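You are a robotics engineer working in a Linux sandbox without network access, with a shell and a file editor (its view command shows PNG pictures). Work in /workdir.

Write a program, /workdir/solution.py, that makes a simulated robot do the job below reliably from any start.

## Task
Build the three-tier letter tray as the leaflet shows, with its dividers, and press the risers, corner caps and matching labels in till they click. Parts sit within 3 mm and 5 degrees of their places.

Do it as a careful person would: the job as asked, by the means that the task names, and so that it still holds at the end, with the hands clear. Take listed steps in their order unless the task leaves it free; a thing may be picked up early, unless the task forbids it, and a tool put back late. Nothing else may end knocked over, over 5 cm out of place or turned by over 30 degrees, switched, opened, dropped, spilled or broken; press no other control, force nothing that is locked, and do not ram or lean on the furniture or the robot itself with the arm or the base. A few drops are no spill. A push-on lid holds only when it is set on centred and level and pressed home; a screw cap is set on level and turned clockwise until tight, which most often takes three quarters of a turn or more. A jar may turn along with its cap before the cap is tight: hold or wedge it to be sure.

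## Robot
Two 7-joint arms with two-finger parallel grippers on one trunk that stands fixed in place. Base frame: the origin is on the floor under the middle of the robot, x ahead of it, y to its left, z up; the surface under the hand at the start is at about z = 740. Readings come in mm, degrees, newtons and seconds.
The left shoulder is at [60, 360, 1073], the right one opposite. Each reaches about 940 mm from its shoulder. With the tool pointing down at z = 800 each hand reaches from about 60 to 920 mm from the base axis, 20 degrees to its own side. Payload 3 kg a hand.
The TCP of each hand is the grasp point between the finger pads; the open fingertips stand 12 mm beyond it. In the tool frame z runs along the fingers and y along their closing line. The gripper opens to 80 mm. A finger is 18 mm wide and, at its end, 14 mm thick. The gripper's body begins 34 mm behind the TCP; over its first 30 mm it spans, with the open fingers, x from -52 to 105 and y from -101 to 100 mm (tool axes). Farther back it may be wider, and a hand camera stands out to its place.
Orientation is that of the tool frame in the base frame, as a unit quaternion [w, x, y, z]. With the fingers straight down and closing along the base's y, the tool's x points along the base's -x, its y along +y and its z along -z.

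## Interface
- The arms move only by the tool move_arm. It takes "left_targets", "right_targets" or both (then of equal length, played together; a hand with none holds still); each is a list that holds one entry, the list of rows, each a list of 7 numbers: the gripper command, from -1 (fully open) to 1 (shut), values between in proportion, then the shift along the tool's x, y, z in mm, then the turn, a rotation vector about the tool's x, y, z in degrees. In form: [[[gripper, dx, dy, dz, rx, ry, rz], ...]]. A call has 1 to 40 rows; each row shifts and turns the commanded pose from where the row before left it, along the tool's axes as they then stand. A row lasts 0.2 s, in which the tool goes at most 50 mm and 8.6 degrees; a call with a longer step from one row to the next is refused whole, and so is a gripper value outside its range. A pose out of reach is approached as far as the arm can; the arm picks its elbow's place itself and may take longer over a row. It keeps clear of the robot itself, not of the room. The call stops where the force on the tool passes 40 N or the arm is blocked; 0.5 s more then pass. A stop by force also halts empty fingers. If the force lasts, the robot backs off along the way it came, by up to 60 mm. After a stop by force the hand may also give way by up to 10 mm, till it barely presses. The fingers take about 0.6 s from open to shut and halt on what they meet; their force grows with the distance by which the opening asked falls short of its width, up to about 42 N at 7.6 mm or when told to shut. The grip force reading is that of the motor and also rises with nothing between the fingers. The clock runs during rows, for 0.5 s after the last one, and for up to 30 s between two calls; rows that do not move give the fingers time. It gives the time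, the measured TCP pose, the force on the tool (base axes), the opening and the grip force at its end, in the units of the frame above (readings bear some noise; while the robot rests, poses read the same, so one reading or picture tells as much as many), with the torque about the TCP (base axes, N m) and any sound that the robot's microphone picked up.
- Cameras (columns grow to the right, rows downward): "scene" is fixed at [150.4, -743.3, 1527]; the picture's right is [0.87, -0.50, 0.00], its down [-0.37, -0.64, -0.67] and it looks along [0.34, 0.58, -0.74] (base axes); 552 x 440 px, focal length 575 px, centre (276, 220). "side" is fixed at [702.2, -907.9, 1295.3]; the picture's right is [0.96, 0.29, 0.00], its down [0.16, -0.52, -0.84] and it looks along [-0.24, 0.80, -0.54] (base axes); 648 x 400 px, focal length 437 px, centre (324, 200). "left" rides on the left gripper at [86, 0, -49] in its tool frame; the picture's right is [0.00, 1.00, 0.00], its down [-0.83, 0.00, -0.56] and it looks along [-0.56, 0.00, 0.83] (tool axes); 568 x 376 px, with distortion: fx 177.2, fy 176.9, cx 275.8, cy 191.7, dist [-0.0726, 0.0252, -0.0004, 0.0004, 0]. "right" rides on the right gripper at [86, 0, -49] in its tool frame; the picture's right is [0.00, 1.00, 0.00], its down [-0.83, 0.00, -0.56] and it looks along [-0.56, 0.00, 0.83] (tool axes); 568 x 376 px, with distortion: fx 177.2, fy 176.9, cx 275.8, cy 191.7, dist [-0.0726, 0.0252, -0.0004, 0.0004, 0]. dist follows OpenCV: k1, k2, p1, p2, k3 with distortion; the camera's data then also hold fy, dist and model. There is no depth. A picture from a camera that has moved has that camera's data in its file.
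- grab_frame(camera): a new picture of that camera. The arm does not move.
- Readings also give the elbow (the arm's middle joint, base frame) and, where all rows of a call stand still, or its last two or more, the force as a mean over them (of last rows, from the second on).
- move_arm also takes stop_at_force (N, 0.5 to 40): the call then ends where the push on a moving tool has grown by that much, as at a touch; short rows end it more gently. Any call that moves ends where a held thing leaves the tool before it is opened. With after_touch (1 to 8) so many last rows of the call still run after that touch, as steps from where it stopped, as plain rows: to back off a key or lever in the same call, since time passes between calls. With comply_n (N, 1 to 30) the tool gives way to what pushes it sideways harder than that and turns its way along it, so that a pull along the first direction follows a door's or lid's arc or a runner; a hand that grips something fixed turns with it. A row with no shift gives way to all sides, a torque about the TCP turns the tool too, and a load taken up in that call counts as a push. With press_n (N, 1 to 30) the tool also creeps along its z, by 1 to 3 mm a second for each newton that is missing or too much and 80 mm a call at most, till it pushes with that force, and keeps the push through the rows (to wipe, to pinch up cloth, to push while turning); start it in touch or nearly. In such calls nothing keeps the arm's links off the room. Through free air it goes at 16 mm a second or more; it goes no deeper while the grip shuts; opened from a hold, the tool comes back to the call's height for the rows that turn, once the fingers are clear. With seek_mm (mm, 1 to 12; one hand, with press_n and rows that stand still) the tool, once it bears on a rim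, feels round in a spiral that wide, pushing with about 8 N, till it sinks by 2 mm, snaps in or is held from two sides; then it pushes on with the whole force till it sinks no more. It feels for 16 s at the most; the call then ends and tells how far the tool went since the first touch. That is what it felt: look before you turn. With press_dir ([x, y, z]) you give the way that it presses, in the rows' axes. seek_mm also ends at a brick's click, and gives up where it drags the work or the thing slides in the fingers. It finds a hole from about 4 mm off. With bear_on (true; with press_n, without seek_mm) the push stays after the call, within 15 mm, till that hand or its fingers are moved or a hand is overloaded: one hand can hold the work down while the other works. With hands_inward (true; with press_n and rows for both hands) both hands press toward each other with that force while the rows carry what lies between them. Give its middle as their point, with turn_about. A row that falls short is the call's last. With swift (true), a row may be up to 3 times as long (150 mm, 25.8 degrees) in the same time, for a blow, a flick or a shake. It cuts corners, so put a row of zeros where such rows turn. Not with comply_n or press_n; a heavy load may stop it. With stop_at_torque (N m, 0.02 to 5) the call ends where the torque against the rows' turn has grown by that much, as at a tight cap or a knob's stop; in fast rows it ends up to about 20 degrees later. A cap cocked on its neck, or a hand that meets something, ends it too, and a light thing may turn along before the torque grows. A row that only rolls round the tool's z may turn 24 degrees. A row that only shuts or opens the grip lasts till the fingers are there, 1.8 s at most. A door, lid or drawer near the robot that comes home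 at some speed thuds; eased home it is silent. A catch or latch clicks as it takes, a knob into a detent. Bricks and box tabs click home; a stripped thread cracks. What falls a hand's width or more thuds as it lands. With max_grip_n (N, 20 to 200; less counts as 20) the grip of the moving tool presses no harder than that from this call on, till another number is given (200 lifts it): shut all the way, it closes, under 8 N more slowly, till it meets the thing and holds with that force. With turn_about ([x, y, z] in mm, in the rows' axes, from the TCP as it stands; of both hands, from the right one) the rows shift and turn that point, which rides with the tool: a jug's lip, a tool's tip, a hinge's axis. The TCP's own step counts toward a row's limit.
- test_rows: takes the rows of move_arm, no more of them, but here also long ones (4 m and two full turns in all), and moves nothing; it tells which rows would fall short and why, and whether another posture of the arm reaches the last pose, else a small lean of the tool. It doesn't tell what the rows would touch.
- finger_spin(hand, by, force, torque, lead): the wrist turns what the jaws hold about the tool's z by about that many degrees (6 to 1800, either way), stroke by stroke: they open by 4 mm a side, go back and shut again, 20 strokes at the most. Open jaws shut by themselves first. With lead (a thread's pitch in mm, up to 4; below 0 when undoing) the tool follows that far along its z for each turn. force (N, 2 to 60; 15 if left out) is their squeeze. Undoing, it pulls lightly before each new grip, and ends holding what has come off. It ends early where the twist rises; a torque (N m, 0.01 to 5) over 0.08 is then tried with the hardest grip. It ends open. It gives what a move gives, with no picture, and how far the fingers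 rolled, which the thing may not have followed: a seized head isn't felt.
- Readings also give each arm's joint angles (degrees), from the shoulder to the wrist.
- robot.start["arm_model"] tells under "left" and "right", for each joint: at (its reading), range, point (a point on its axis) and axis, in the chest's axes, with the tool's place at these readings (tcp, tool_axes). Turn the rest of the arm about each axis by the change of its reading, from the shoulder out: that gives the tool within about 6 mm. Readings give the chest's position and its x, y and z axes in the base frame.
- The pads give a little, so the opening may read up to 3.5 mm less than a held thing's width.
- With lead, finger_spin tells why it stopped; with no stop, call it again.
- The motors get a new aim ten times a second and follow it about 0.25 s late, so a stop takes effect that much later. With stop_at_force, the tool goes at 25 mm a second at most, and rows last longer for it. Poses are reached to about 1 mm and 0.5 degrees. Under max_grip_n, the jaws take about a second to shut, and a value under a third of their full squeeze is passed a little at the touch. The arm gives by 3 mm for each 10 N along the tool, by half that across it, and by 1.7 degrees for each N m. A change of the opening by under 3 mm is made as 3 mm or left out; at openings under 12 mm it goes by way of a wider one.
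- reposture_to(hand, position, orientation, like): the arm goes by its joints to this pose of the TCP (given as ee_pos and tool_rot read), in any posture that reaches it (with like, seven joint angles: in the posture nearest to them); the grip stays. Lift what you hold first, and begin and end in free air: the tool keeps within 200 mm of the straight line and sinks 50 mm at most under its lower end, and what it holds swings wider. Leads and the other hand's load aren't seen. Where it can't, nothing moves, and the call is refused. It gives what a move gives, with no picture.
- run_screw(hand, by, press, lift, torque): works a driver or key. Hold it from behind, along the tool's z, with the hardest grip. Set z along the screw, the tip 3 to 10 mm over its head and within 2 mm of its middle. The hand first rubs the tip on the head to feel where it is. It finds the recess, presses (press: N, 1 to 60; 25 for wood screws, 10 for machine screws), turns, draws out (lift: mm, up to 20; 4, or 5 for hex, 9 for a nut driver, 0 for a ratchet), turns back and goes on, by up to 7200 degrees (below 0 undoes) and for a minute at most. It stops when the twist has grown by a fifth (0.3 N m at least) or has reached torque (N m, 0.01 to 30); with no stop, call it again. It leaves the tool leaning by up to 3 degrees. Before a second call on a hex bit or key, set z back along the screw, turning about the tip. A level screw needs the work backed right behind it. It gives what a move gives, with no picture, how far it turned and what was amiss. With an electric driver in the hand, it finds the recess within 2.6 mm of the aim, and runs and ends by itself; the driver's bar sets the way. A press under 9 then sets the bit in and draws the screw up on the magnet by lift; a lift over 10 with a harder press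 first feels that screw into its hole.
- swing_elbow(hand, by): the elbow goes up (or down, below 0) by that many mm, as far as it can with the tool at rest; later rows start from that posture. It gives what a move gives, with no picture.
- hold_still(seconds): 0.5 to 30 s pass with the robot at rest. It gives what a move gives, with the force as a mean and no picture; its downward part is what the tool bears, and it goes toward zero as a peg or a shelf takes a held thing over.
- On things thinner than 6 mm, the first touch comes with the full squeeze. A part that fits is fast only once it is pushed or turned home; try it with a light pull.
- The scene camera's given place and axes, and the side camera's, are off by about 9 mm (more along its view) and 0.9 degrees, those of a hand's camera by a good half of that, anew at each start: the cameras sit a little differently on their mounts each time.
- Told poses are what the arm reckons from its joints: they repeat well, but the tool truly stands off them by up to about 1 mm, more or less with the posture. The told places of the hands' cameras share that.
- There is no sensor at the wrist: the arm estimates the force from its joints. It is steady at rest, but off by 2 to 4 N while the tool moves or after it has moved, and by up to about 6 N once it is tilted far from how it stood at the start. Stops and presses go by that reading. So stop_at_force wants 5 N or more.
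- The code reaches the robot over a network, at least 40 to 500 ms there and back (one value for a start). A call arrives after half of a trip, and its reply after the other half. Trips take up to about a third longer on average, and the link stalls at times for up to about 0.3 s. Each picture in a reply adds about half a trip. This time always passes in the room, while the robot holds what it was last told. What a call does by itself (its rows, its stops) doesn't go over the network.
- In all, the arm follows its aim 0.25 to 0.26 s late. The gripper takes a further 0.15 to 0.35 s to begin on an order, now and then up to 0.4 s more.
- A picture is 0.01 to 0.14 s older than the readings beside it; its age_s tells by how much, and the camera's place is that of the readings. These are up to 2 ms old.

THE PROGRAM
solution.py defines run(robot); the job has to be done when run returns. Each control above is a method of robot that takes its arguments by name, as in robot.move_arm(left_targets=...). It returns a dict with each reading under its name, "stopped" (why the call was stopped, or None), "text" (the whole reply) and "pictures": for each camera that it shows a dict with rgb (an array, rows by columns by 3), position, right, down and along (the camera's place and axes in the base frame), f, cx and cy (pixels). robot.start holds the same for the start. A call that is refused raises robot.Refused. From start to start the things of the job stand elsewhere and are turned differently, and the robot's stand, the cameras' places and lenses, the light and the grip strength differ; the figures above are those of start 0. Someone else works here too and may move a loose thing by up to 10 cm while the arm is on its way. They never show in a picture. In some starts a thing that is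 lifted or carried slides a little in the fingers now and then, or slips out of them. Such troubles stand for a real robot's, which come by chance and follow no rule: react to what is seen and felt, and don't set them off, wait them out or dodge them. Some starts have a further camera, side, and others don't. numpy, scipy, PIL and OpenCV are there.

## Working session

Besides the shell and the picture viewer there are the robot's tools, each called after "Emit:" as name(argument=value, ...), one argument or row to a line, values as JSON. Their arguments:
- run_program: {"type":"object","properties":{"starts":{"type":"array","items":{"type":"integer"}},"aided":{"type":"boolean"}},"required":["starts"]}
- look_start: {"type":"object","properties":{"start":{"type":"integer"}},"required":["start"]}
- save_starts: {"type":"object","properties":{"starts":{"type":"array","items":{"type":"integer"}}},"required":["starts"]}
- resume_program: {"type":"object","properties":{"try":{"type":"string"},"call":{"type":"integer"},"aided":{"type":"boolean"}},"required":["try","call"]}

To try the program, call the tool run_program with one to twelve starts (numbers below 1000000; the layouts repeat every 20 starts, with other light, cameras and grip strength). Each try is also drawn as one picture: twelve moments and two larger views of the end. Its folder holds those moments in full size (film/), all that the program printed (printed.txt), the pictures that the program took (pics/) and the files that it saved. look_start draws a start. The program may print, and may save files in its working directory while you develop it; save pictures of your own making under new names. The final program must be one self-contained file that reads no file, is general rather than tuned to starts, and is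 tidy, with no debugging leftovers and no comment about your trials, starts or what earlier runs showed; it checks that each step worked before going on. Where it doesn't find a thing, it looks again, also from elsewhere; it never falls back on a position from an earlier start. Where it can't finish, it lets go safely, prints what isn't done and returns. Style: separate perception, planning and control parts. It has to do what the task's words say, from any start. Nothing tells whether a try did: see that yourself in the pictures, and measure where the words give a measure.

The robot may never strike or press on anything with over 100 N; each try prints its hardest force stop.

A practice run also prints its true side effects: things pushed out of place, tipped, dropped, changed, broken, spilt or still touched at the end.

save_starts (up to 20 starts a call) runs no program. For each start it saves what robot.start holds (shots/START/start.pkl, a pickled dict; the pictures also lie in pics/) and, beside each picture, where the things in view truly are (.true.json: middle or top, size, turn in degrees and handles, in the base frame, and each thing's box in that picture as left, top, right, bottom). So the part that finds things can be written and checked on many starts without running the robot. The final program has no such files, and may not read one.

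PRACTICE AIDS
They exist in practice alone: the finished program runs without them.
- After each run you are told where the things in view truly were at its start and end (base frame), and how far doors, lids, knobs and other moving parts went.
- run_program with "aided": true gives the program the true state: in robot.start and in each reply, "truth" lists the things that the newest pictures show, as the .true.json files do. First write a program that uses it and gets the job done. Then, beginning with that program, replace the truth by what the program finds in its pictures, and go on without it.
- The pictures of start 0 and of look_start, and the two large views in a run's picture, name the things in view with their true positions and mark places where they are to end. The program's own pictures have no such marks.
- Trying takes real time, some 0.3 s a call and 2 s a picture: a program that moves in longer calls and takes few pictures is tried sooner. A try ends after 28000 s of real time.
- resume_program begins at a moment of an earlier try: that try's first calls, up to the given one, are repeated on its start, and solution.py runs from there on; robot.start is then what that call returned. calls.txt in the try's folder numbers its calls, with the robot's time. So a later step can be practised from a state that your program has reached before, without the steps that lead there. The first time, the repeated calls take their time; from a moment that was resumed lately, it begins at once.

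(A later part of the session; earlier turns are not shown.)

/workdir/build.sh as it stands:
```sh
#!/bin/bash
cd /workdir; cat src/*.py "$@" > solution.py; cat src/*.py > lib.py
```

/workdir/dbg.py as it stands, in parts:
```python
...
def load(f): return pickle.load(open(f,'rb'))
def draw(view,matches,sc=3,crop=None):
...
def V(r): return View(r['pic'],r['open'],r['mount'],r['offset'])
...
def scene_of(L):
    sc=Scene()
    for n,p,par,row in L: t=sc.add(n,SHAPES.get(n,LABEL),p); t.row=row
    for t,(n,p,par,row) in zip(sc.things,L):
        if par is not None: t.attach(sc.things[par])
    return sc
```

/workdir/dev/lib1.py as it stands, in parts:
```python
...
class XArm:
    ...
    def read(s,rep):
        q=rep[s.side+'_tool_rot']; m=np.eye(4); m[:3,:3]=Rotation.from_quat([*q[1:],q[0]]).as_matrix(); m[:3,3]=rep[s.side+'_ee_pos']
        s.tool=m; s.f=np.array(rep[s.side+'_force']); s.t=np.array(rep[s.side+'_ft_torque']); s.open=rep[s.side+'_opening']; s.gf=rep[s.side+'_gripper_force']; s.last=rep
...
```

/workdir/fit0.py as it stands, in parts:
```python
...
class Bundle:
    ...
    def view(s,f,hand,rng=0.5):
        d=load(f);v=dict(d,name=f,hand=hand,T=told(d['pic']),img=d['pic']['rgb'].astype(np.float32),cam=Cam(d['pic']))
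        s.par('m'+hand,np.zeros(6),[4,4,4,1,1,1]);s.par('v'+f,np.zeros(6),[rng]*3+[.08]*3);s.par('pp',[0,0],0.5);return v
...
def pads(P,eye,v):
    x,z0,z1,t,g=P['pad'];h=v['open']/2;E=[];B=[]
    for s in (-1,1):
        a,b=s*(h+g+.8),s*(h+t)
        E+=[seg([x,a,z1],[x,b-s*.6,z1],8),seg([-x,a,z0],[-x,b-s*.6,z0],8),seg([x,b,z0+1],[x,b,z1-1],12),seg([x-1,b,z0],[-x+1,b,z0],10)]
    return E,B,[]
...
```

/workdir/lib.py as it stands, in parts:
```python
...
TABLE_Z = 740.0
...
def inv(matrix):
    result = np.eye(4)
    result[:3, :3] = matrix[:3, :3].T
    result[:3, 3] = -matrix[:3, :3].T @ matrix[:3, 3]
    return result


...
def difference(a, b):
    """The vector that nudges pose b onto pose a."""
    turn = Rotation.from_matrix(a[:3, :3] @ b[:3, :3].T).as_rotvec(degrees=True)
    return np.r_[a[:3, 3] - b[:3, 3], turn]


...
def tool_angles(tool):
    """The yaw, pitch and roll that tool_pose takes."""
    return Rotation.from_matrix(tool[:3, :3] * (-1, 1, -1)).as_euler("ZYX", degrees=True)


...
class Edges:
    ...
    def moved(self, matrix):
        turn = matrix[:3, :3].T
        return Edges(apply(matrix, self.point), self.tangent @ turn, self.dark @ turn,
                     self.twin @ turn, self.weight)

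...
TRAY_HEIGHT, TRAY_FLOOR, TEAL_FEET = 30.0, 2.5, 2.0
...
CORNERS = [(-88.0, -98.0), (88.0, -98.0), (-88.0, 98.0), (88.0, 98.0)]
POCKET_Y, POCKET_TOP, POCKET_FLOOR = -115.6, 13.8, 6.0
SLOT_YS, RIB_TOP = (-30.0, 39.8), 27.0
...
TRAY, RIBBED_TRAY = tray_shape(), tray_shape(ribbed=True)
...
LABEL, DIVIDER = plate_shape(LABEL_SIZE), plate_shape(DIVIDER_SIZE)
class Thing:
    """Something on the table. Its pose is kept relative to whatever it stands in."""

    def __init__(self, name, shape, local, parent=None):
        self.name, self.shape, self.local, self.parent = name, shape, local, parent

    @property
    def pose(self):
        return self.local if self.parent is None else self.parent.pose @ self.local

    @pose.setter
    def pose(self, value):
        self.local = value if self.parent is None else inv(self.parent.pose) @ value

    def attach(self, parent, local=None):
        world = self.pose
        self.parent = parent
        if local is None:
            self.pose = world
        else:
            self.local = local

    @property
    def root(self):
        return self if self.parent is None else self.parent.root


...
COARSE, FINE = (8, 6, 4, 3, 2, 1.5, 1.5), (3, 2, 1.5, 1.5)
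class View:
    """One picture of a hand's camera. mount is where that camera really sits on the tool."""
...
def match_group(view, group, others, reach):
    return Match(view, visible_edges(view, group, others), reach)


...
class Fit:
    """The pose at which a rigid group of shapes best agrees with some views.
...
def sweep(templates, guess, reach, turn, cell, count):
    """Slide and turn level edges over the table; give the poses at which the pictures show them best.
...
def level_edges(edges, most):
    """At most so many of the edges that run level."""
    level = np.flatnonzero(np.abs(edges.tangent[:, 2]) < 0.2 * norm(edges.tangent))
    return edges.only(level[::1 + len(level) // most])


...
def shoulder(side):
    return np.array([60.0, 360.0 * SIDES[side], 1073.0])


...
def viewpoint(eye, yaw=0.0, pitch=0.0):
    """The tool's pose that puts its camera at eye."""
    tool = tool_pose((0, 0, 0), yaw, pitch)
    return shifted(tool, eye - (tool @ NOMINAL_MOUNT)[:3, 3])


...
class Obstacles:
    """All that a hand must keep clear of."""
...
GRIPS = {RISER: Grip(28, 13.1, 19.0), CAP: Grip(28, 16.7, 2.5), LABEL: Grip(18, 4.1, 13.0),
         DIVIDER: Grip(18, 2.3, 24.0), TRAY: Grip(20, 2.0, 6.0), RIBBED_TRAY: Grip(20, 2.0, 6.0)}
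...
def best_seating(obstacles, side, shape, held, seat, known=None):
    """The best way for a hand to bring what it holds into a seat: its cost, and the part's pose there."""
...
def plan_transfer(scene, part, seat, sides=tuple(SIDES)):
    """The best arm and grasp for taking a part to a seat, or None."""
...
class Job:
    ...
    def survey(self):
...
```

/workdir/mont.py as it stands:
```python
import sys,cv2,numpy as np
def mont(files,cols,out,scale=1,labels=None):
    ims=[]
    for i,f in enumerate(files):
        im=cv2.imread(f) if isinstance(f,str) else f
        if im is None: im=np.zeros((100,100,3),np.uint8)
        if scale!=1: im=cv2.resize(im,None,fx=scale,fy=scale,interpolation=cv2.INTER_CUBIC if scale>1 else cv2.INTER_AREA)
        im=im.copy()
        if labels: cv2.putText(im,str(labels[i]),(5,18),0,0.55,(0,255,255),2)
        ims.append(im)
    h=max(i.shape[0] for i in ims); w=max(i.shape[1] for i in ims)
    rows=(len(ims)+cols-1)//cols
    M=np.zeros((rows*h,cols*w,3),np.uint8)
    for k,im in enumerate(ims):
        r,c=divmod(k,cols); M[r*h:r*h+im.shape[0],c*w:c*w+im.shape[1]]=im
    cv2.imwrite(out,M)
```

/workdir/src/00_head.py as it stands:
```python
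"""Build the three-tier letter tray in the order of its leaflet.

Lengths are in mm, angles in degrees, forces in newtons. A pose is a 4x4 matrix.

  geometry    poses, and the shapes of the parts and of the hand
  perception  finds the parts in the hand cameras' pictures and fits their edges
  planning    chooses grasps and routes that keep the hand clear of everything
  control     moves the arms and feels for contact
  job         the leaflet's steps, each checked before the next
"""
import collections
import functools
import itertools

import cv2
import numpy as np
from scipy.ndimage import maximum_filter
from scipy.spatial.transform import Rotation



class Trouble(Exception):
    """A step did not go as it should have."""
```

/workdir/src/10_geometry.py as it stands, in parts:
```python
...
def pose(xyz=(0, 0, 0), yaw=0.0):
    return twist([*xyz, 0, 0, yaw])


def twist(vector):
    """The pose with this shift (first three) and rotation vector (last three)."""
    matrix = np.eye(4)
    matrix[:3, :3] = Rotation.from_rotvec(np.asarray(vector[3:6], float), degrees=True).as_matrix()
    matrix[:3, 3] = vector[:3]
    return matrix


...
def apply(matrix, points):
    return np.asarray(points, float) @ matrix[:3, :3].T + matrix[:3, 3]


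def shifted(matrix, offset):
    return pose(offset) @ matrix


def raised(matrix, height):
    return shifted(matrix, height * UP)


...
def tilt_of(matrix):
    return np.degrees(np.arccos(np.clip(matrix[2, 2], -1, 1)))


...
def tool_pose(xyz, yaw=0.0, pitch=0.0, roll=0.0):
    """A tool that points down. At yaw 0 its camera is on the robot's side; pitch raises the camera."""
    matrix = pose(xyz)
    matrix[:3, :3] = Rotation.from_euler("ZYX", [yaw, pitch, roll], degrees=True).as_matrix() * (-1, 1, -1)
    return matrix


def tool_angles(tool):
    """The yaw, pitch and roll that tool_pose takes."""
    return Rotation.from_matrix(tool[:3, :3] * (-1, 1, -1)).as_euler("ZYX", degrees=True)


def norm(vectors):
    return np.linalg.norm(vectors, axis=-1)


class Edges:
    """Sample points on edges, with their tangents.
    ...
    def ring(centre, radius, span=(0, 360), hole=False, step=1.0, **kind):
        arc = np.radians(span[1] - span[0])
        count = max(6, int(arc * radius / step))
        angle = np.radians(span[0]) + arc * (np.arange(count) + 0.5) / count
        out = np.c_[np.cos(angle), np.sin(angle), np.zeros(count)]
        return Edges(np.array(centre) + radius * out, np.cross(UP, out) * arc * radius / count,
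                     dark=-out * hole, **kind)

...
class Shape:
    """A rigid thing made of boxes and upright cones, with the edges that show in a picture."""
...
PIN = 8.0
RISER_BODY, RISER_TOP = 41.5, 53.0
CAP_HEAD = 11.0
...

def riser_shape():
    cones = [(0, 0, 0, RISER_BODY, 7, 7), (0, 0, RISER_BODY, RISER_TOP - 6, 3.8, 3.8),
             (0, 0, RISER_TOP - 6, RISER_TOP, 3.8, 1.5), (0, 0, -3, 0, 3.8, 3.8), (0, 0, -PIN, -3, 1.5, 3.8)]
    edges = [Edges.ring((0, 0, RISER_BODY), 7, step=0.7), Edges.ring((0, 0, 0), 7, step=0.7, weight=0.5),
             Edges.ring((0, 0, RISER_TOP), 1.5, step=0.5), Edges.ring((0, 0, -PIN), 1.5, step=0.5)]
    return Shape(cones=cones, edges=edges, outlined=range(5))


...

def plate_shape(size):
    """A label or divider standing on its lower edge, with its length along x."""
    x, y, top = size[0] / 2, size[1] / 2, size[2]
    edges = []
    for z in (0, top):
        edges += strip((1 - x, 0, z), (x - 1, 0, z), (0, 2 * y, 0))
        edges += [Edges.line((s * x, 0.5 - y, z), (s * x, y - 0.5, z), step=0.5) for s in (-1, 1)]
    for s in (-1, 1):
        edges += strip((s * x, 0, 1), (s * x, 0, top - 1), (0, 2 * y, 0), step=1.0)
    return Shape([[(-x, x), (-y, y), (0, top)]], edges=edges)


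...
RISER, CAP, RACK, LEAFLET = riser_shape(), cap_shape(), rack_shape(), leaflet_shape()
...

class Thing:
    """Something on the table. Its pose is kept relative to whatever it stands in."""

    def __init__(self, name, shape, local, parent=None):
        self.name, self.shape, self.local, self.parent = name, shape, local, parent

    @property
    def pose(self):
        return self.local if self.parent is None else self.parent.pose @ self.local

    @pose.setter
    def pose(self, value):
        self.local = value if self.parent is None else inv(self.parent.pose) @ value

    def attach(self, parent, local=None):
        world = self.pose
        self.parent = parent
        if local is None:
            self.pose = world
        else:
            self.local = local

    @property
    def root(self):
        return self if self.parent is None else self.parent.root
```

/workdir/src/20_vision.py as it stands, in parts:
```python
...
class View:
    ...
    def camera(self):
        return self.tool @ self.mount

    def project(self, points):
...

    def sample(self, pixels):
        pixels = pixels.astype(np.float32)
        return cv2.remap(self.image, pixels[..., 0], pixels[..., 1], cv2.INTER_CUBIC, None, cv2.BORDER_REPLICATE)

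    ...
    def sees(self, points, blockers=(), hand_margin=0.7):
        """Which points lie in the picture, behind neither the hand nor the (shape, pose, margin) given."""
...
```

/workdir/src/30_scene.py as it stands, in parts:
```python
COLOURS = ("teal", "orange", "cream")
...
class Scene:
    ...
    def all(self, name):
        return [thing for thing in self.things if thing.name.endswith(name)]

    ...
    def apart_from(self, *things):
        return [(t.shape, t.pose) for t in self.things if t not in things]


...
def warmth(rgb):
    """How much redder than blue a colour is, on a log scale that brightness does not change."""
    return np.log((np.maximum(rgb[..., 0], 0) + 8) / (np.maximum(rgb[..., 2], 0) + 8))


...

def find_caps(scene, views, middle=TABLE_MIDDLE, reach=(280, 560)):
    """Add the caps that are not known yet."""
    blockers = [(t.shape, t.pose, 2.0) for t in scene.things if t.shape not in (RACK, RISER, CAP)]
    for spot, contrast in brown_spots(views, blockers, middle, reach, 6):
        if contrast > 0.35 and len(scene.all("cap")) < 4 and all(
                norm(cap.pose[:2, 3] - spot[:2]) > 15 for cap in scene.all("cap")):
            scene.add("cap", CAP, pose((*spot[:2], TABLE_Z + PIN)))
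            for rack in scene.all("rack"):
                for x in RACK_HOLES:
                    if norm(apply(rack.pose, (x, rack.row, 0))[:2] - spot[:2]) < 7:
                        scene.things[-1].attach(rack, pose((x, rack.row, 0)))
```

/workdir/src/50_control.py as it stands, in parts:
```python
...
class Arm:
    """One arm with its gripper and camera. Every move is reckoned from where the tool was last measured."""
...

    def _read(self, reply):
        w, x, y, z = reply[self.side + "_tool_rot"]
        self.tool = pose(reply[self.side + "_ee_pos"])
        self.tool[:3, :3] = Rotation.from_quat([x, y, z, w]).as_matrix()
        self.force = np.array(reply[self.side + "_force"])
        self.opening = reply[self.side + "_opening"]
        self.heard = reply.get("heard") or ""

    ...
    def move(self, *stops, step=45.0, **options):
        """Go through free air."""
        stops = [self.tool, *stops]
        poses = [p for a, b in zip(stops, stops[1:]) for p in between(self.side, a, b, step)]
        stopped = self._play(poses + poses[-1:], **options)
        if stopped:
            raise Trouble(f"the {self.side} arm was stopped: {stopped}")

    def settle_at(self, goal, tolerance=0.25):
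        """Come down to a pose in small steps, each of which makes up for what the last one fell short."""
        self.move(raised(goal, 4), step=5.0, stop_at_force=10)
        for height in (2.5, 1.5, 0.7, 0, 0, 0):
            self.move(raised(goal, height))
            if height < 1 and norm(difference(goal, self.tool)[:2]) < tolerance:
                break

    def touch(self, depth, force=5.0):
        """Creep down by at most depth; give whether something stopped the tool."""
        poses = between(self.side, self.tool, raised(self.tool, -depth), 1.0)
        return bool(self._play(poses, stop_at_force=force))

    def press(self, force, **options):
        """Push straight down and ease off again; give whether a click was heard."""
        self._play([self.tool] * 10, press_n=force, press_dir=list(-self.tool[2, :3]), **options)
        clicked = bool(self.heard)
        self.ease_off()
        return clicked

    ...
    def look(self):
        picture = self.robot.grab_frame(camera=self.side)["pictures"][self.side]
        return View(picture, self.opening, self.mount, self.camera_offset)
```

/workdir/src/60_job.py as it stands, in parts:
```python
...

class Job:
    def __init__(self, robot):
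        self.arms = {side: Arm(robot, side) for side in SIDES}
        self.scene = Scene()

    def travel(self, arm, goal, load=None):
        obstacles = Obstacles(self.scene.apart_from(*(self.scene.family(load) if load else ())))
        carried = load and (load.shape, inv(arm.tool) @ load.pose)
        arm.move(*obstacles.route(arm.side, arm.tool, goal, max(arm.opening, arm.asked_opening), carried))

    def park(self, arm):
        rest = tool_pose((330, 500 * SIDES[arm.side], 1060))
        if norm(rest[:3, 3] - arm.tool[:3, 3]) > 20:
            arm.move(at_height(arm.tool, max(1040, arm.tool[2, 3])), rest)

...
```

```bash
cd /workdir
python - <<'EOF'
s=open('src/10_geometry.py').read()
s=s.replace('RISER_BODY, RISER_TOP = 41.5, 53.0','RISER_BODY, RISER_TOP = 42.6, 53.4')
a=s.index('def riser_shape'); b=s.index('def plate_shape')
s=s[:a]+'''LOWER_PIN = [(0, 0, 2 - PIN, 0, 3.7, 3.7), (0, 0, -PIN, 2 - PIN, 2.8, 3.7)]


def riser_shape():
    """A riser's origin is in the middle of its lower shoulder."""
    cones = [(0, 0, 0, RISER_BODY, 7, 7), (0, 0, RISER_BODY, RISER_TOP - 4.6, 3.7, 3.7),
             (0, 0, RISER_TOP - 4.6, RISER_TOP, 3.7, 1.5), *LOWER_PIN]
    edges = [Edges.ring((0, 0, RISER_BODY), 7, step=0.7), Edges.ring((0, 0, 0), 7, step=0.7),
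             Edges.ring((0, 0, RISER_TOP), 1.5, step=0.5), Edges.ring((0, 0, -PIN), 2.8, step=0.5)]
    return Shape(cones=cones, edges=edges, outlined=range(5))


def cap_shape():
    """A cap's origin is in the middle of the underside of its head."""
    cones = [(0, 0, 0, CAP_HEAD - 2, 9, 9), (0, 0, CAP_HEAD - 2, CAP_HEAD, 9, 7.5), *LOWER_PIN]
    edges = [Edges.ring((0, 0, CAP_HEAD - 1.2), 8.7, step=0.7), Edges.ring((0, 0, 0), 9, step=0.7),
             Edges.ring((0, 0, -PIN), 2.8, step=0.5)]
    return Shape(cones=cones, edges=edges, outlined=(0, 2, 3))


'''+s[b:]
s=s.replace('''    matrix[:3, :3] = Rotation.from_euler("ZYX", [yaw, pitch, roll], degrees=True).as_matrix() * (-1, 1, -1)''','''    matrix[:3, :3] = Rotation.from_euler("ZXY", [yaw, roll, pitch], degrees=True).as_matrix() * (-1, 1, -1)''')
s=s.replace('''.as_euler("ZYX", degrees=True)''','''.as_euler("ZXY", degrees=True)[[0, 2, 1]]''')
s=s.replace('''class Thing:''','''def resting(shape, xy, floor, yaw, tilt):
    """The pose of a shape that is turned by yaw, tipped toward its x by tilt, and touches the height floor."""
    where = pose((*xy, 0), yaw) @ twist([0, 0, 0, 0, tilt, 0])
    return raised(where, floor - apply(where, shape.skin)[:, 2].min())


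class Thing:''')
open('src/10_geometry.py','w').write(s)
s=open('src/30_scene.py').read()
s=s.replace('''def find_caps(''','''class BrownPatch:
    """The part of a picture round a cap, split into what is brown and what is not."""

    ZOOM, HALF = 3, 36
    RINGS = [Edges.ring((x, y, z), r, step=r / 4).point for x, y, *ends in CAP.cones for z, r in zip(ends, ends[2:])]
    HULLS = np.vstack(RINGS[:4]), np.vstack(RINGS[4:])

    def __init__(self, view, near, others):
        self.view, self.corner = view, view.project(near) - self.HALF
        steps = np.arange(2 * self.HALF * self.ZOOM) / self.ZOOM
        pixels = self.corner + np.stack(np.meshgrid(steps, steps), -1)
        colours = cv2.GaussianBlur(view.sample(pixels), (0, 0), 1.5)
        coarse = pixels[1::self.ZOOM, 1::self.ZOOM]
        at_cap, beyond = (view.on_level(coarse.reshape(-1, 2), z) for z in (near[2], near[2] - 12))
        open_to_view = (view.sees(at_cap, [(s, p, 0.5) for s, p in others]) & (norm(at_cap - near) < 24)
                        & view.sees(beyond, [(s, p, 1.5) for s, p in others if s not in (RACK, RISER, LEAFLET)]))
        self.valid = np.kron(open_to_view.reshape(coarse.shape[:2]), np.ones((self.ZOOM, self.ZOOM), bool))
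        warm = warmth(colours)
        plain, brown = np.percentile(warm[self.valid], (35, 95)) if self.valid.any() else (0, 0)
        self.brown = self.valid & (warm > plain + max(0.25, 0.6 * (brown - plain)))

    def overlap(self, where):
        """How many cells are both brown and covered by a cap at this pose, and how many are either."""
        drawn = np.zeros(self.brown.shape, np.uint8)
        for hull in self.HULLS:
            pixels = (self.view.project(apply(where, hull)) - self.corner) * self.ZOOM
            cv2.fillConvexPoly(drawn, cv2.convexHull(np.rint(16 * pixels).astype(np.int32)), 1, shift=4)
        drawn = (drawn > 0) & self.valid
        return np.count_nonzero(drawn & self.brown), np.count_nonzero(drawn | self.brown)


CAP_RESTS = (0, 53, 90, 180)            # on its pin, on pin and rim, on its side, on its head


def fit_cap(views, near, floor, others):
    """How a loose cap near this point rests, from its outline in the views: how well it fits, and its pose."""
    patches = [BrownPatch(view, np.r_[near[:2], floor + 10], others) for view in views]

    def placed(values, tilt):
        where = resting(CAP, values[:2], floor, 6 * values[2], tilt)
        return shifted(where, (*-5 * where[:2, 2], 0))

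    def misfit(values, tilt):
        where = placed(values, tilt)
        both, either = np.sum([patch.overlap(where) for patch in patches], axis=0)
        return 1 - both / max(either, 500)

    middles = [p.view.on_level(p.corner + np.argwhere(p.brown)[:, ::-1] / p.ZOOM, floor + 10) for p in patches]
    middle = np.median(np.vstack(middles + [[np.r_[near[:2], 0]]]), axis=0)[:2]
    results = []
    for tilt in CAP_RESTS:
        starts = [np.r_[middle, turn / 6] for turn in (range(0, 360, 20) if tilt % 180 else [0])]
        for start in sorted(starts, key=lambda values: misfit(values, tilt))[:3]:
            found = minimize(misfit, start, (tilt,), "Nelder-Mead", options=dict(
                initial_simplex=start + np.r_[np.zeros((1, 3)), 2 * np.eye(3)], xatol=0.1, fatol=0.002))
            results.append((1 - found.fun, placed(found.x * (1, 1, tilt % 180 > 0), tilt)))
    return sorted(results, key=lambda result: -result[0])


def find_caps(''')
open('src/30_scene.py','w').write(s)
s=open('src/20_vision.py').read()
s=s.replace('''    def sample(self, pixels):''','''    def on_level(self, pixels, z):
        """Where the rays of these pixels meet the height z."""
        if not len(pixels):
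            return np.zeros((0, 3))
        flat = cv2.undistortPoints(((pixels - self.centre) / self.focal)[:, None], np.eye(3), self.lens)[:, 0]
        rays = np.c_[flat, np.ones(len(flat))] @ self.camera[:3, :3].T
        return self.camera[:3, 3] + rays * (z - self.camera[2, 3]) / np.minimum(rays[:, 2:], -1e-3)

    def sample(self, pixels):''')
open('src/20_vision.py','w').write(s)
EOF
sed -i 's/^from scipy.spatial/from scipy.optimize import minimize\nfrom scipy.spatial/' src/00_head.py; ./build.sh
cat > t10.py <<'EOF'
from dbg import *
import time
ims=[]
for n in (1,6,8):
    d=load(f'runs/012_start{n}/survey.pkl'); sc=scene_of(d['scene'])
    for p,L in d['caps']:
        t=time.time(); vs=[V(r) for r in L]; oth=[(t.shape,t.pose) for t in sc.things if norm(t.pose[:3,3]-p[:3,3])>1]
        R=fit_cap(vs,p[:3,3],740,oth)
        best={}
        for s,w in R: best.setdefault(round(tilt_of(w)),round(s,2))
        w=R[0][1]
        print(n,w[:3,3],w[:3,2],best,round(time.time()-t,1))
        for v in vs:
            P=BrownPatch(v,np.r_[w[:2,3],750],oth); im=np.dstack([P.valid*60,P.valid*60+P.brown*150,P.valid*60]).astype(np.uint8)
            for h in P.HULLS: cv2.polylines(im,[cv2.convexHull(np.rint((v.project(apply(w,h))-P.corner)*3).astype(np.int32))],True,(0,0,255))
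            ims.append(im)
mont(ims,8,'v/a.png')
EOF
python t10.py
```

```text
1 [445.15 277.66 748.  ] [0. 0. 1.] {0: np.float64(0.87), 53: np.float64(0.87), 90: np.float64(0.83), 180: np.float64(0.77)} 0.4
1 [ 320.62 -221.82  748.  ] [0. 0. 1.] {0: np.float64(0.91), 53: np.float64(0.87), 90: np.float64(0.82), 180: np.float64(0.79)} 0.4
1 [515.03 -78.98 751.  ] [ 0.  0. -1.] {180: np.float64(0.87), 90: np.float64(0.81), 53: np.float64(0.81), 0: np.float64(0.72)} 0.4
6 [563.31 149.62 746.9 ] [ 0.16 -0.78  0.6 ] {53: np.float64(0.88), 180: np.float64(0.84), 90: np.float64(0.83), 0: np.float64(0.75)} 0.4
6 [456.95 281.56 746.9 ] [-0.5   0.63  0.6 ] {53: np.float64(0.86), 0: np.float64(0.86), 90: np.float64(0.83), 180: np.float64(0.8)} 0.3
6 [ 543.23 -213.93  748.  ] [0. 0. 1.] {0: np.float64(0.93), 53: np.float64(0.92), 90: np.float64(0.86), 180: np.float64(0.82)} 0.3
6 [ 634.56 -223.15  748.  ] [0. 0. 1.] {0: np.float64(0.88), 53: np.float64(0.88), 90: np.float64(0.83), 180: np.float64(0.81)} 0.3
8 [572.68 309.23 748.  ] [0. 0. 1.] {0: np.float64(0.91), 53: np.float64(0.87), 90: np.float64(0.82), 180: np.float64(0.78)} 0.3
8 [507.57 322.23 748.  ] [0. 0. 1.] {0: np.float64(0.88), 53: np.float64(0.88), 90: np.float64(0.83), 180: np.float64(0.8)} 0.3
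8 [515.78 -56.84 748.64] [-0.31  0.95  0.  ] {90: np.float64(0.87), 53: np.float64(0.87), 0: np.float64(0.87), 180: np.float64(0.83)} 0.3
8 [660.29 -72.42 751.  ] [ 0.  0. -1.] {180: np.float64(0.86), 90: np.float64(0.83), 53: np.float64(0.81), 0: np.float64(0.76)} 0.3
```

View /workdir/v/a.png

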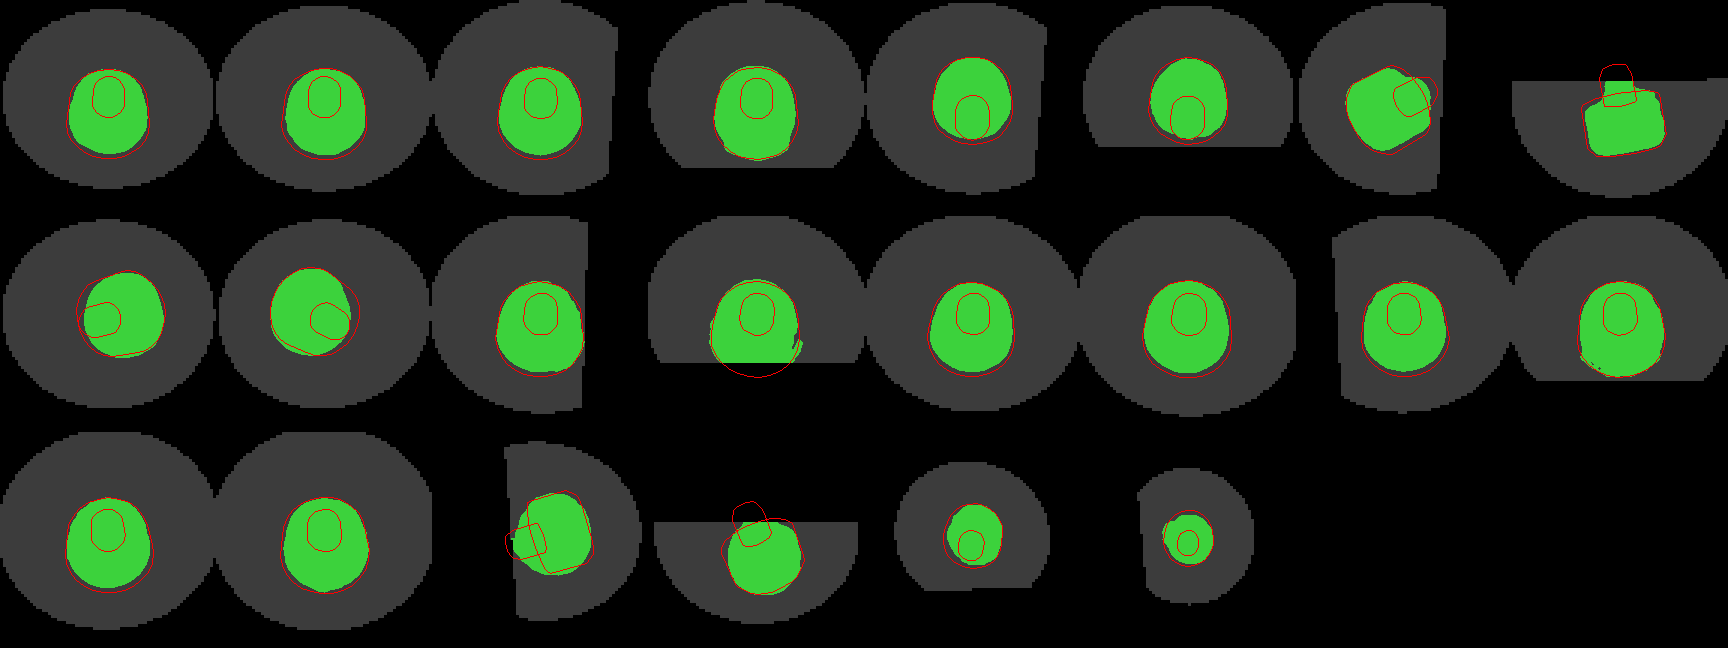

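```bash
cd /workdir && cat > t11.py <<'EOF'
from dbg import *
import lib
D=[]
for n in (1,6,8):
    d=load(f'runs/012_start{n}/survey.pkl'); sc=scene_of(d['scene'])
    for k,(p,L) in enumerate(d['caps']):
        vs=[V(r) for r in L]; oth=[(t.shape,t.pose) for t in sc.things if norm(t.pose[:3,3]-p[:3,3])>1]
        if (n,k) in [(6,0),(8,3)]: continue
        tilt=180 if (n,k)==(1,2) else 0
        w=[w for s,w in fit_cap(vs,p[:3,3],740,oth) if abs(tilt_of(w)-tilt)<1][0]
        D.append(([BrownPatch(v,np.r_[w[:2,3],750],oth) for v in vs],w))
v=V(load('runs/008_start0/cap_grasped.pkl'))
D.append(([BrownPatch(v,np.r_[575,123,760.],[(RACK,pose((499.8,150.4,754)))])],pose((575,123.4,754))))
def cost(q,show=False):
    H,ch,cr,R,mid=q
    rings=[Edges.ring((0,0,z),r,step=r/4).point for z,r in [(0,R),(H-ch,R),(H-ch*.35,R-cr*mid),(H,R-cr)]]
    BrownPatch.HULLS=(np.vstack(rings),BrownPatch.HULLS[1]); tot=[]
    for P,w in D:
        def f(x):
            b,e=np.sum([p.overlap(shifted(w,(*x,0))) for p in P],0); return 1-b/e
        tot.append(1-minimize(f,[0,0],method='Nelder-Mead',options=dict(initial_simplex=[[0,0],[.7,0],[0,.7]],xatol=.05)).fun)
    if show: print(np.array(tot))
    return -np.mean(tot)
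q=np.array([11,2,1.5,9,.4])
for it in range(2):
  for i,st in enumerate([.3,.5,.5,.1]):
    c=[cost(q+np.eye(5)[i]*st*k) for k in range(-3,4)]
    q[i]+=st*(np.argmin(c)-3); print(i,q[i].round(2),np.array(c).round(3)*-100)
cost(q,True)
EOF
python t11.py
```

```text
0 10.1 [90.5 89.8 89.1 88.2 87.4 86.6 85.7]
1 3.5 [87.5 88.7 89.8 90.5 91.1 91.6 92. ]
2 3.0 [86.1 88.9 90.9 92.  92.5 92.9 93.1]
3 8.8 [93.8 94.  93.8 93.1 92.3 91.2 90.1]
0 10.4 [92.  92.8 93.5 94.  94.1 93.9 93.5]
1 3.5 [92.3 93.2 93.8 94.1 94.  93.7 93.2]
2 3.0 [93.2 93.6 93.9 94.1 94.1 94.  93.9]
3 8.7 [93.  93.9 94.2 94.1 93.6 92.8 91.8]
[0.97 0.93 0.91 0.96 0.92 0.97 0.93 0.96 0.95 0.92]
```

```bash
cd /workdir && python - <<'EOF'
s=open('src/30_scene.py').read()
a=s.index('    RINGS = ['); b=s.index('    def __init__(self, view, near, others)')
s=s[:a]+'''    HULLS = [np.vstack([Edges.ring((0, 0, z), r, step=r / 4).point for z, r in profile])
             for profile in ([(0, 8.7), (7, 8.7), (9.2, 7.5), (10.4, 5.7)], [(0, 3.5), (2 - PIN, 3.5), (-PIN, 2.6)])]

'''+s[b:]
open('src/30_scene.py','w').write(s)
EOF
./build.sh; sed -i 's/best.setdefault(round(tilt_of(w)),round(s,2))/best.setdefault(round(tilt_of(w)),round(float(s),2))/' t10.py; python t10.py
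```

```text
1 [445.29 277.63 748.  ] [0. 0. 1.] {0: 0.97, 53: 0.88, 90: 0.82, 180: 0.8} 0.4
1 [ 320.81 -221.86  748.  ] [0. 0. 1.] {0: 0.93, 53: 0.86, 180: 0.81, 90: 0.79} 0.5
1 [514.45 -79.46 751.  ] [ 0.  0. -1.] {180: 0.92, 53: 0.85, 90: 0.82, 0: 0.76} 0.4
6 [566.1 144.2 746.9] [-0.59  0.54  0.6 ] {53: 0.89, 180: 0.87, 90: 0.85, 0: 0.82} 0.4
6 [453.87 285.23 748.  ] [0. 0. 1.] {0: 0.96, 53: 0.88, 180: 0.83, 90: 0.81} 0.4
6 [ 543.37 -214.13  748.  ] [0. 0. 1.] {0: 0.92, 53: 0.88, 90: 0.84, 180: 0.83} 0.4
6 [ 634.82 -223.13  748.  ] [0. 0. 1.] {0: 0.97, 53: 0.89, 180: 0.83, 90: 0.81} 0.3
8 [572.71 309.13 748.  ] [0. 0. 1.] {0: 0.93, 53: 0.86, 180: 0.8, 90: 0.79} 0.3
8 [507.7  322.11 748.  ] [0. 0. 1.] {0: 0.96, 53: 0.88, 180: 0.82, 90: 0.81} 0.3
8 [513.73 -53.61 748.  ] [0. 0. 1.] {0: 0.95, 53: 0.87, 90: 0.86, 180: 0.84} 0.3
8 [659.75 -71.82 751.  ] [ 0.  0. -1.] {180: 0.9, 53: 0.88, 90: 0.83, 0: 0.81} 0.3
```

```bash
cd /workdir && python - <<'EOF'
s=open('src/30_scene.py').read()
s=s.replace('''class BrownPatch:''','''def refit_held(scene, part, view):
    """Where a part sits in the fingers, which fix all but its sliding and turning between the pads."""
    members = [(part.shape, part.local)]
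    fit = Fit(members, view.tool, [view], (1.0, 0.2, 1.0, 0.5, 1.0, 0.2), FINE, scene.apart_from(part))
    if fit.score > 0.4:
        part.local = inv(view.tool) @ fit.pose @ part.local
    return fit


class BrownPatch:''')
s=s.replace('''    return sorted(results, key=lambda result: -result[0])''','''    return max(results, key=lambda result: result[0])''')
open('src/30_scene.py','w').write(s)
s=open('src/50_control.py').read()
s=s.replace('''    def _read(self, reply):''','''    @property
    def pose(self):
        """What the hand holds has the arm for its parent."""
        return self.tool

    def _read(self, reply):''')
open('src/50_control.py','w').write(s)
s=open('src/60_job.py').read()
s=s.replace('''

class Job:''','''# How far each part goes down from first touching its seat, and how hard it is pressed home.
SINKS = {RISER: PIN, CAP: PIN, LABEL: POCKET_TOP - POCKET_FLOOR, DIVIDER: TRAY_HEIGHT - TRAY_FLOOR,
         TRAY: RISER_TOP - RISER_BODY, RIBBED_TRAY: RISER_TOP - RISER_BODY}
PRESSES = {RISER: 25, CAP: 25, LABEL: 25}
# Where to try next, along the tool's x and y, when a part lands beside its hole.
PECKS = [(0, 0), (0, 0), (0.8, 0), (-0.8, 0), (0, 0.7), (0, -0.7), (1.5, 0), (-1.5, 0),
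         (0.8, 0.8), (-0.8, -0.8), (0.8, -0.8), (-0.8, 0.8)]


class Job:''')
s=s.replace('''        carried = load and (load.shape, inv(arm.tool) @ load.pose)
''','''        carried = load and (load.shape, load.local)
''')
s+='''
    def use(self, side):
        for arm in self.arms.values():
            if arm.side != side:
                self.park(arm)
        return self.arms[side]

    def overlook(self, arm, point, load=None):
        """Two views of the table round a point."""
        views = []
        for dx, z in ((-40, 1060), (30, 1020)):
            self.travel(arm, viewpoint((np.clip(point[0] + dx, 330, 540), point[1], z), 0, 20), load)
            arm.move(arm.tool)
            views.append(arm.look())
        return views

    def search(self, arm, thing, load=None):
        """Find a tray or rack again that is no longer where it was."""
        views = self.overlook(arm, thing.pose[:3, 3], load)
        last = thing.pose
        edges = level_edges(thing.shape.edges.moved(last), 150)
        for place in sweep([(edges, views)], last, 130, 60, 4.0, 4):
            thing.root.pose = place @ inv(thing.pose) @ thing.root.pose
            if refit(self.scene, thing, views).score > 0.5:
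                return
        thing.root.pose = last @ inv(thing.pose) @ thing.root.pose
        raise Trouble(f"the {thing.name} is not to be found")

    def confirm(self, arm, part):
        """Look at a part from just over its grasp, and bring its pose up to date."""
        view = arm.look()
        if part.shape is CAP and part.parent is None:
            others = self.scene.apart_from(part)
            score, where = fit_cap([view], part.pose[:3, 3], TABLE_Z, others)
            part.pose = where
        else:
            stand = part.parent or part
            if refit(self.scene, stand, [view]).score < 0.5:
                self.search(arm, stand)

    def take(self, part, seat):
        """Pick a part up so that it can go into the seat; give the arm that holds it."""
        grip = GRIPS[part.shape]
        for _ in range(4):
            plan = plan_transfer(self.scene, part, seat)
            if plan is None:
                raise Trouble(f"no way to take the {part.name}")
            arm, planned_for = self.use(plan.side), part.pose
            arm.asked_opening = grip.opening
            self.travel(arm, raised(plan.grasp, 60 if part.name.endswith("tray") else 25))
            self.confirm(arm, part)
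            if norm(difference(part.pose, planned_for)) < 4 and norm(arm.tool[:2, 3] - plan.grasp[:2, 3]) < 4:
                break
        else:
            raise Trouble(f"the {part.name} does not stay put")
        grasp = part.pose @ inv(planned_for) @ plan.grasp
        arm.settle_at(grasp, 0.5)
        arm.grip(0)
        if abs(arm.opening - grip.width) > 1.5:
            raise Trouble(f"missed the {part.name}")
        part.attach(arm)
        if not part.name.endswith("tray"):
            part.local = shifted(part.local, (0, -part.local[1, 3], 0))
        arm.move(raised(arm.tool, 12), step=4.0)
        return arm

    def insert(self, arm, part, tray, seat):
        """Bring the held part into a seat of a tray, and let go of it."""
        sink = SINKS[part.shape]
        obstacles = Obstacles(self.scene.apart_from(part))
        _, where = best_seating(obstacles, arm.side, part.shape, part.local, tray.pose @ seat)
        seat = inv(tray.pose) @ where

        def tool_at(height):
            return raised(tray.pose @ seat, height) @ inv(part.local)

        self.travel(arm, tool_at(sink + 12), part)
        for peck in PECKS:
            view = arm.look()
            refit_held(self.scene, part, view)
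            if refit(self.scene, tray, [view]).score < 0.5:
                self.search(arm, tray, part)
                self.travel(arm, tool_at(sink + 12), part)
                continue
            aside = pose(yaw=tool_angles(arm.tool)[0])[:3, :2] @ peck
            arm.settle_at(shifted(tool_at(sink + 1), aside))
            arm.touch(sink + 5)
            if (part.pose - tray.pose @ seat)[2, 3] < 3.5:
                break
            arm.move(tool_at(sink + 12))
        else:
            raise Trouble(f"the {part.name} does not find its seat")
        if part.shape in PRESSES and not arm.press(PRESSES[part.shape]):
            print("no click")
        part.attach(tray, seat)
        arm.grip(GRIPS[part.shape].width + 8)
        arm.move(raised(arm.tool, 30), step=8.0)

    def fit_in(self, parts, tray, seat):
        plans = [(plan.cost + norm(part.pose[:3, 3] - (tray.pose @ seat)[:3, 3]) / 500, i) for i, part in enumerate(parts)
                 for plan in [plan_transfer(self.scene, part, tray.pose @ seat)] if plan]
        if not plans:
            raise Trouble(f"no way to take a {parts[0].name}")
        part = parts[min(plans)[1]]
        self.insert(self.take(part, tray.pose @ seat), part, tray, seat)

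    def loose(self, name):
        return [part for part in self.scene.all(name) if part.root is not self.scene["teal tray"]]

    def build(self):
        below = None
        for colour in COLOURS:
            tray = self.scene[colour + " tray"]
            if below:
                self.fit_in([tray], below, pose((0, 0, TRAY_HEIGHT + RISER_BODY)))
            self.fit_in(self.loose(colour + " label"), tray, pose((0, POCKET_Y, POCKET_FLOOR)))
            for corner in CORNERS:
                self.fit_in(self.loose("cap" if colour == "cream" else "riser"), tray, pose((*corner, TRAY_HEIGHT)))
            below = tray
        for y in SLOT_YS:
            self.fit_in(self.loose("divider"), below, pose((0, y, TRAY_FLOOR)))


def run(robot):
    job = Job(robot)
    try:
        job.survey()
        job.build()
    except Trouble as trouble:
        print("not finished:", trouble)
    for arm in job.arms.values():
        job.park(arm)
'''
open('src/60_job.py','w').write(s)
EOF
cat > dev/hook.py <<'EOF'


import pickle, time, sys
np.set_printoptions(precision=2, suppress=True, linewidth=200)
LOG, JOB = [], []
def dump_scene(scene):
    return [(t.name, t.pose, scene.things.index(t.parent) if isinstance(t.parent, Thing) else None, getattr(t, 'row', None)) for t in scene.things]
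def say(*a): print(f'[{CALLS[0]}]', *a)
CALLS = [0]
class Counted:
    def __init__(s, r): s.r = r; s.start = r.start; s.Refused = r.Refused; s.last = None
    def __getattr__(s, n):
        f = getattr(s.r, n)
        def g(**k):
            CALLS[0] += 1; rep = f(**k); s.last = rep
            if n != 'grab_frame':
                extra = [l for l in rep['text'].split('\n') if l and not l.startswith(('stops so', 'left_', 'right_', 'time_s', 'chest', 'left joints', 'right joints', 'truth'))]
                if extra and not (k.get('stop_at_force') == 5.0 and len(extra) == 1 and 'stopped' in extra[0]): say('  #', str(extra)[:300])
            return rep
        return g
def _saving_look(self):
    rep = self.robot.grab_frame(camera=self.side); picture = rep["pictures"][self.side]
    view = View(picture, self.opening, self.mount, self.camera_offset)
    view.raw = dict(pic=picture, open=self.opening, mount=self.mount, offset=self.camera_offset, side=self.side, call=CALLS[0], scene=dump_scene(JOB[0].scene), truth=rep.get('truth'), by=sys._getframe(1).f_code.co_name)
    pickle.dump(view.raw, open(f'v{CALLS[0]:04d}.pkl', 'wb'))
    return view
Arm.look = _saving_look
_init = Job.__init__
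def _init2(self, robot): JOB[:] = [self]; _init(self, Counted(robot))
Job.__init__ = _init2
_refit = refit
def refit(scene, thing, views, *a, **k):
    p = thing.pose; f = _refit(scene, thing, views, *a, **k); say('  refit', thing.name, difference(f.pose, p), f'{f.score:.2f} {f.support:.0f}'); return f
_refit_held = refit_held
def refit_held(scene, part, view):
    p = part.local; f = _refit_held(scene, part, view); say('  held', part.name, difference(part.local, p), f'{f.score:.2f} {f.support:.0f}'); return f
_fit_cap = fit_cap
def fit_cap(views, near, *a):
    r = _fit_cap(views, near, *a); say('  cap', round(r[0], 2), r[1][:3, 3], r[1][:3, 2]); return r
_take = Job.take
def _take2(self, part, *a, **k):
    p = part.pose; arm = _take(self, part, *a, **k); say('TOOK', part.name, p[:3, 3], arm.side, tool_angles(arm.tool).round(), 'open', arm.opening, 'cpu', round(time.process_time())); return arm
Job.take = _take2
CUR = {}
_insert = Job.insert
def _insert2(self, arm, part, tray, seat, *a, **k):
    CUR.update(part=part, tray=tray, seat=seat); return _insert(self, arm, part, tray, seat, *a, **k)
Job.insert = _insert2
def off(arm):
    d = CUR['part'].pose[:3, 3] - (CUR['tray'].pose @ CUR['seat'])[:3, 3]
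    return pose(yaw=tool_angles(arm.tool)[0])[:3, :3].T @ d
_touch = Arm.touch
def _touch2(self, *a, **k):
    b = off(self); r = _touch(self, *a, **k); say('  touch', b, '->', off(self), 'F', self.force, tool_angles(self.tool).round(), r); return r
Arm.touch = _touch2
_press = Arm.press
def _press2(self, *a, **k):
    r = _press(self, *a, **k); say('  press', r, off(self), 'F', self.force); self.look(); return r
Arm.press = _press2
EOF
./build.sh dev/hook.py; python -c "import solution"
```

```text
(no output)
```

Emit:
run_program(
  starts=[7],
  aided=true,
)

```text
start 7: the program ran to its end; ended at 314 s after 182 calls; force stops 0; side effects: riser is still touched; picture: runs/013_start7/film.png
truly, at the start (base frame, mm): teal letter tray middle [485.0, -39.0, 756.0], turned -91.0 degrees; orange letter tray middle [587.0, 362.0, 755.0], turned 69.0 degrees; cream letter tray middle [487.0, -444.0, 755.0], turned 92.0 degrees; tray divider middle [528.0, 177.0, 765.0], turned 0.0 degrees; tray divider middle [528.0, -237.0, 765.0], turned 0.0 degrees; aluminium riser middle [325.0, 123.0, 777.0], turned -90.0 degrees; aluminium riser middle [325.0, -183.0, 777.0], turned -90.0 degrees; aluminium riser middle [375.0, 123.0, 777.0], turned -90.0 degrees; aluminium riser middle [375.0, -183.0, 777.0], turned -90.0 degrees; teal label tab middle [322.0, 177.0, 760.0], turned 0.0 degrees; aluminium riser middle [425.0, 123.0, 777.0], turned -90.0 degrees; aluminium riser middle [425.0, -183.0, 777.0], turned -90.0 degrees; aluminium riser middle [475.0, 123.0, 777.0], turned -90.0 degrees; aluminium riser middle [475.0, -183.0, 777.0], turned -90.0 degrees; orange label tab middle [322.0, -237.0, 760.0], turned 0.0 degrees; corner cap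 middle [525.0, 123.0, 756.0], turned -90.0 degrees
truly, at the end (base frame, mm): teal letter tray middle [485.0, -38.0, 756.0], turned -92.0 degrees; orange letter tray middle [587.0, 362.0, 755.0], turned 69.0 degrees; cream letter tray middle [487.0, -444.0, 755.0], turned 92.0 degrees; tray divider middle [528.0, 177.0, 765.0], turned 0.0 degrees; tray divider middle [528.0, -237.0, 765.0], turned 0.0 degrees; aluminium riser middle [325.0, 123.0, 777.0], turned -90.0 degrees; aluminium riser middle [325.0, -183.0, 777.0], turned -90.0 degrees; aluminium riser middle [395.0, 54.0, 795.0], turned 177.0 degrees; aluminium riser middle [388.0, -122.0, 795.0], turned -108.0 degrees; teal label tab middle [374.0, -34.0, 762.0], turned -92.0 degrees; aluminium riser middle [425.0, 123.0, 777.0], turned -90.0 degrees; aluminium riser middle [425.0, -183.0, 777.0], turned -90.0 degrees; aluminium riser middle [591.0, 46.0, 795.0], turned -92.0 degrees; aluminium riser middle [328.0, -500.0, 1036.0], turned -92.0 degrees; orange label tab middle [322.0, -237.0, 760.0], turned 0.0 degrees; corner cap middle [525.0, 123.0, 756.0], turned -90.0 degrees
14 -0.93] F [1.2 1.7 4.8]
[81]   refit rack [-0.43 -0.44 -0.07  0.13 -0.08  0.02] 0.90 1053
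[87] TOOK riser [374.98 123.28 754.  ] left [ 0.  0. -0.] open 13.1 cpu 23
[89]   held riser [-0.4  -0.09  0.09  0.35 -0.68  0.  ] 0.84 125
[89]   refit teal tray [ 0.08  0.22 -0.11  0.03  0.08 -0.24] 0.79 259
[97]   touch [-0.12 -0.23  9.21] -> [ 0.08 -0.12  0.81] F [1.1 0.7 3. ] [-92.   0.   0.] True
[98]   # ['heard: snap']
[99]   press True [ 0.5   0.15 -0.59] F [-0.1  2.5  8.3]
[105]   refit rack [-0.35 -0.44 -0.07  0.02 -0.05 -0.09] 0.91 1028
[111] TOOK riser [ 374.35 -182.29  754.  ] right [0. 0. 0.] open 13.1 cpu 26
[113]   held riser [-0.28 -0.02  0.26 -0.09 -0.74  0.  ] 0.87 127
[113]   refit teal tray [-0.55  0.27 -0.4  -0.08 -0.05  0.07] 0.85 460
[121]   touch [-0.41  0.46  9.03] -> [-0.05 -0.12  5.83] F [0.3 1.  0.4] [-16.   1.   0.] True
[123]   held riser [ 0.03 -0.06 -0.03  0.07  0.    0.  ] 0.85 123
[123]   refit teal tray [-0.32  0.13 -0.15 -0.04 -0.06 -0.07] 0.87 467
[131]   touch [0.03 0.62 9.16] -> [ 0.12 -0.08  5.76] F [-0.1  2.1 -0.5] [-16.   1.   0.] True
[133]   held riser [ 0.21 -0.04 -0.14  0.08  0.    0.  ] 0.87 127
[133]   refit teal tray [-0.21  0.15 -0.13 -0.   -0.06 -0.19] 0.87 467
[138]   touch [ 0.79  0.21 10.1 ] -> [0.28 0.16 0.7 ] F [-0.6  0.9  2.3] [-17.   1.   0.] True
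[139]   # ['heard: snap']
[140]   press True [ 0.47 -0.39 -0.8 ] F [-2.7 -0.9  8.1]
[146]   refit rack [ 0.27 -0.08 -0.22  0.11 -0.2  -0.01] 0.79 767
[152] TOOK riser [474.56 122.86 754.  ] left [ 0. -0. -0.] open 13.1 cpu 35
[154]   held riser [ 0.13 -0.09 -0.16  0.14 -0.81 -0.  ] 0.85 129
[154]   refit teal tray [ 1.09 -0.76 -0.55 -0.06 -0.03  0.07] 0.88 203
[162]   touch [-0.59 -0.23  7.97] -> [ 0.01 -0.51  1.07] F [1.1 1.2 2.4] [-1.  0. -0.] True
[163]   # ['heard: snap']
[164]   press True [ 0.68 -0.23 -0.34] F [ 1.2  4.4 12.7]
[170]   refit rack [ 0.22  0.39 -0.03 -0.01 -0.04  0.16] 0.90 766
[178] TOOK riser [ 474.04 -182.72  754.  ] right [ 0. -0. -0.] open 13.1 cpu 41
[180]   held riser [0. 0. 0. 0. 0. 0.] 0.35 52
[180]   refit teal tray [-0.56  1.44  0.03  0.3   0.13 -0.59] 0.84 468
[181]   # ["stopped in row 3 (right hand): the force on the tool changed by as much as was asked; the commanded pose now lies on the row's line, as far along as the tool got"]
not finished: the right arm was stopped: stopped in row 3 (right hand): the force on the tool changed by as much as was asked; the commanded pose now lies on the row's line, as far along as the tool got
```

```bash
cd /workdir && head -22 runs/013_start7/printed.txt | cut -c1-150; python - <<'EOF'
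from dbg import *
ims=[]
for c in (89,113,154,180):
    r=load(f'runs/013_start7/v{c:04d}.pkl'); v=V(r); sc=scene_of(r['scene'])
    p=min(sc.all('riser'),key=lambda t:norm(t.pose[:3,3]-v.tool[:3,3]))
    ims.append(draw(v,[match_group(v,[(RISER,p.pose)],[],1.5)],4,(216,170,336,360)))
mont(ims,4,'v/a.png',0.9)
EOF
```

```text
[36]   refit rack [ 0.43  0.05 -0.27 -0.12  0.14 -0.04] 0.86 972
[44] TOOK teal label [321.53 177.12 746.  ] right [-180.   24.    0.] open 4.2 cpu 18
[46]   held teal label [-0.57  0.04  0.93 -0.22  0.25 -0.04] 0.86 105
[46]   refit teal tray [-0.05 -0.39  0.09  0.    0.03  0.16] 0.97 164
[51]   touch [0.03 0.23 9.12] -> [ 0.27 -0.01  6.12] F [0.3 0.4 0.7] [89. 24. -0.] True
[53]   held teal label [-0.17 -0.11  0.07  0.22 -0.53  0.09] 0.88 107
[53]   refit teal tray [ 0.02 -0.25 -0.49 -0.02 -0.04  0.01] 0.97 163
[58]   touch [ 0.11 -0.04 10.18] -> [0.11 0.08 5.98] F [-0.1  2.   0.5] [89. 24.  0.] True
[60]   held teal label [ 0.04 -0.06 -0.02  0.1   0.18 -0.06] 0.86 106
[60]   refit teal tray [-0.17 -0.04  0.14 -0.    0.02 -0.07] 0.95 163
[65]   touch [0.86 0.09 8.72] -> [0.86 0.19 6.52] F [-0.3  2.5  1.1] [89. 24.  0.] True
[67]   held teal label [-0.07 -0.05  0.03  0.05 -0.1  -0.11] 0.81 99
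[67]   refit teal tray [ 0.26  0.07 -0.07 -0.03  0.01 -0.01] 0.97 164
[73]   touch [-0.92  0.08  8.67] -> [-0.47 -0.07  0.37] F [0.4 0.7 1.9] [89. 25.  0.] True
[74]   # ['heard: snap']
[75]   press True [-0.01 -0.14 -0.93] F [1.2 1.7 4.8]
[81]   refit rack [-0.43 -0.44 -0.07  0.13 -0.08  0.02] 0.90 1053
[87] TOOK riser [374.98 123.28 754.  ] left [ 0.  0. -0.] open 13.1 cpu 23
[89]   held riser [-0.4  -0.09  0.09  0.35 -0.68  0.  ] 0.84 125
[89]   refit teal tray [ 0.08  0.22 -0.11  0.03  0.08 -0.24] 0.79 259
[97]   touch [-0.12 -0.23  9.21] -> [ 0.08 -0.12  0.81] F [1.1 0.7 3. ] [-92.   0.   0.] True
[98]   # ['heard: snap']
```

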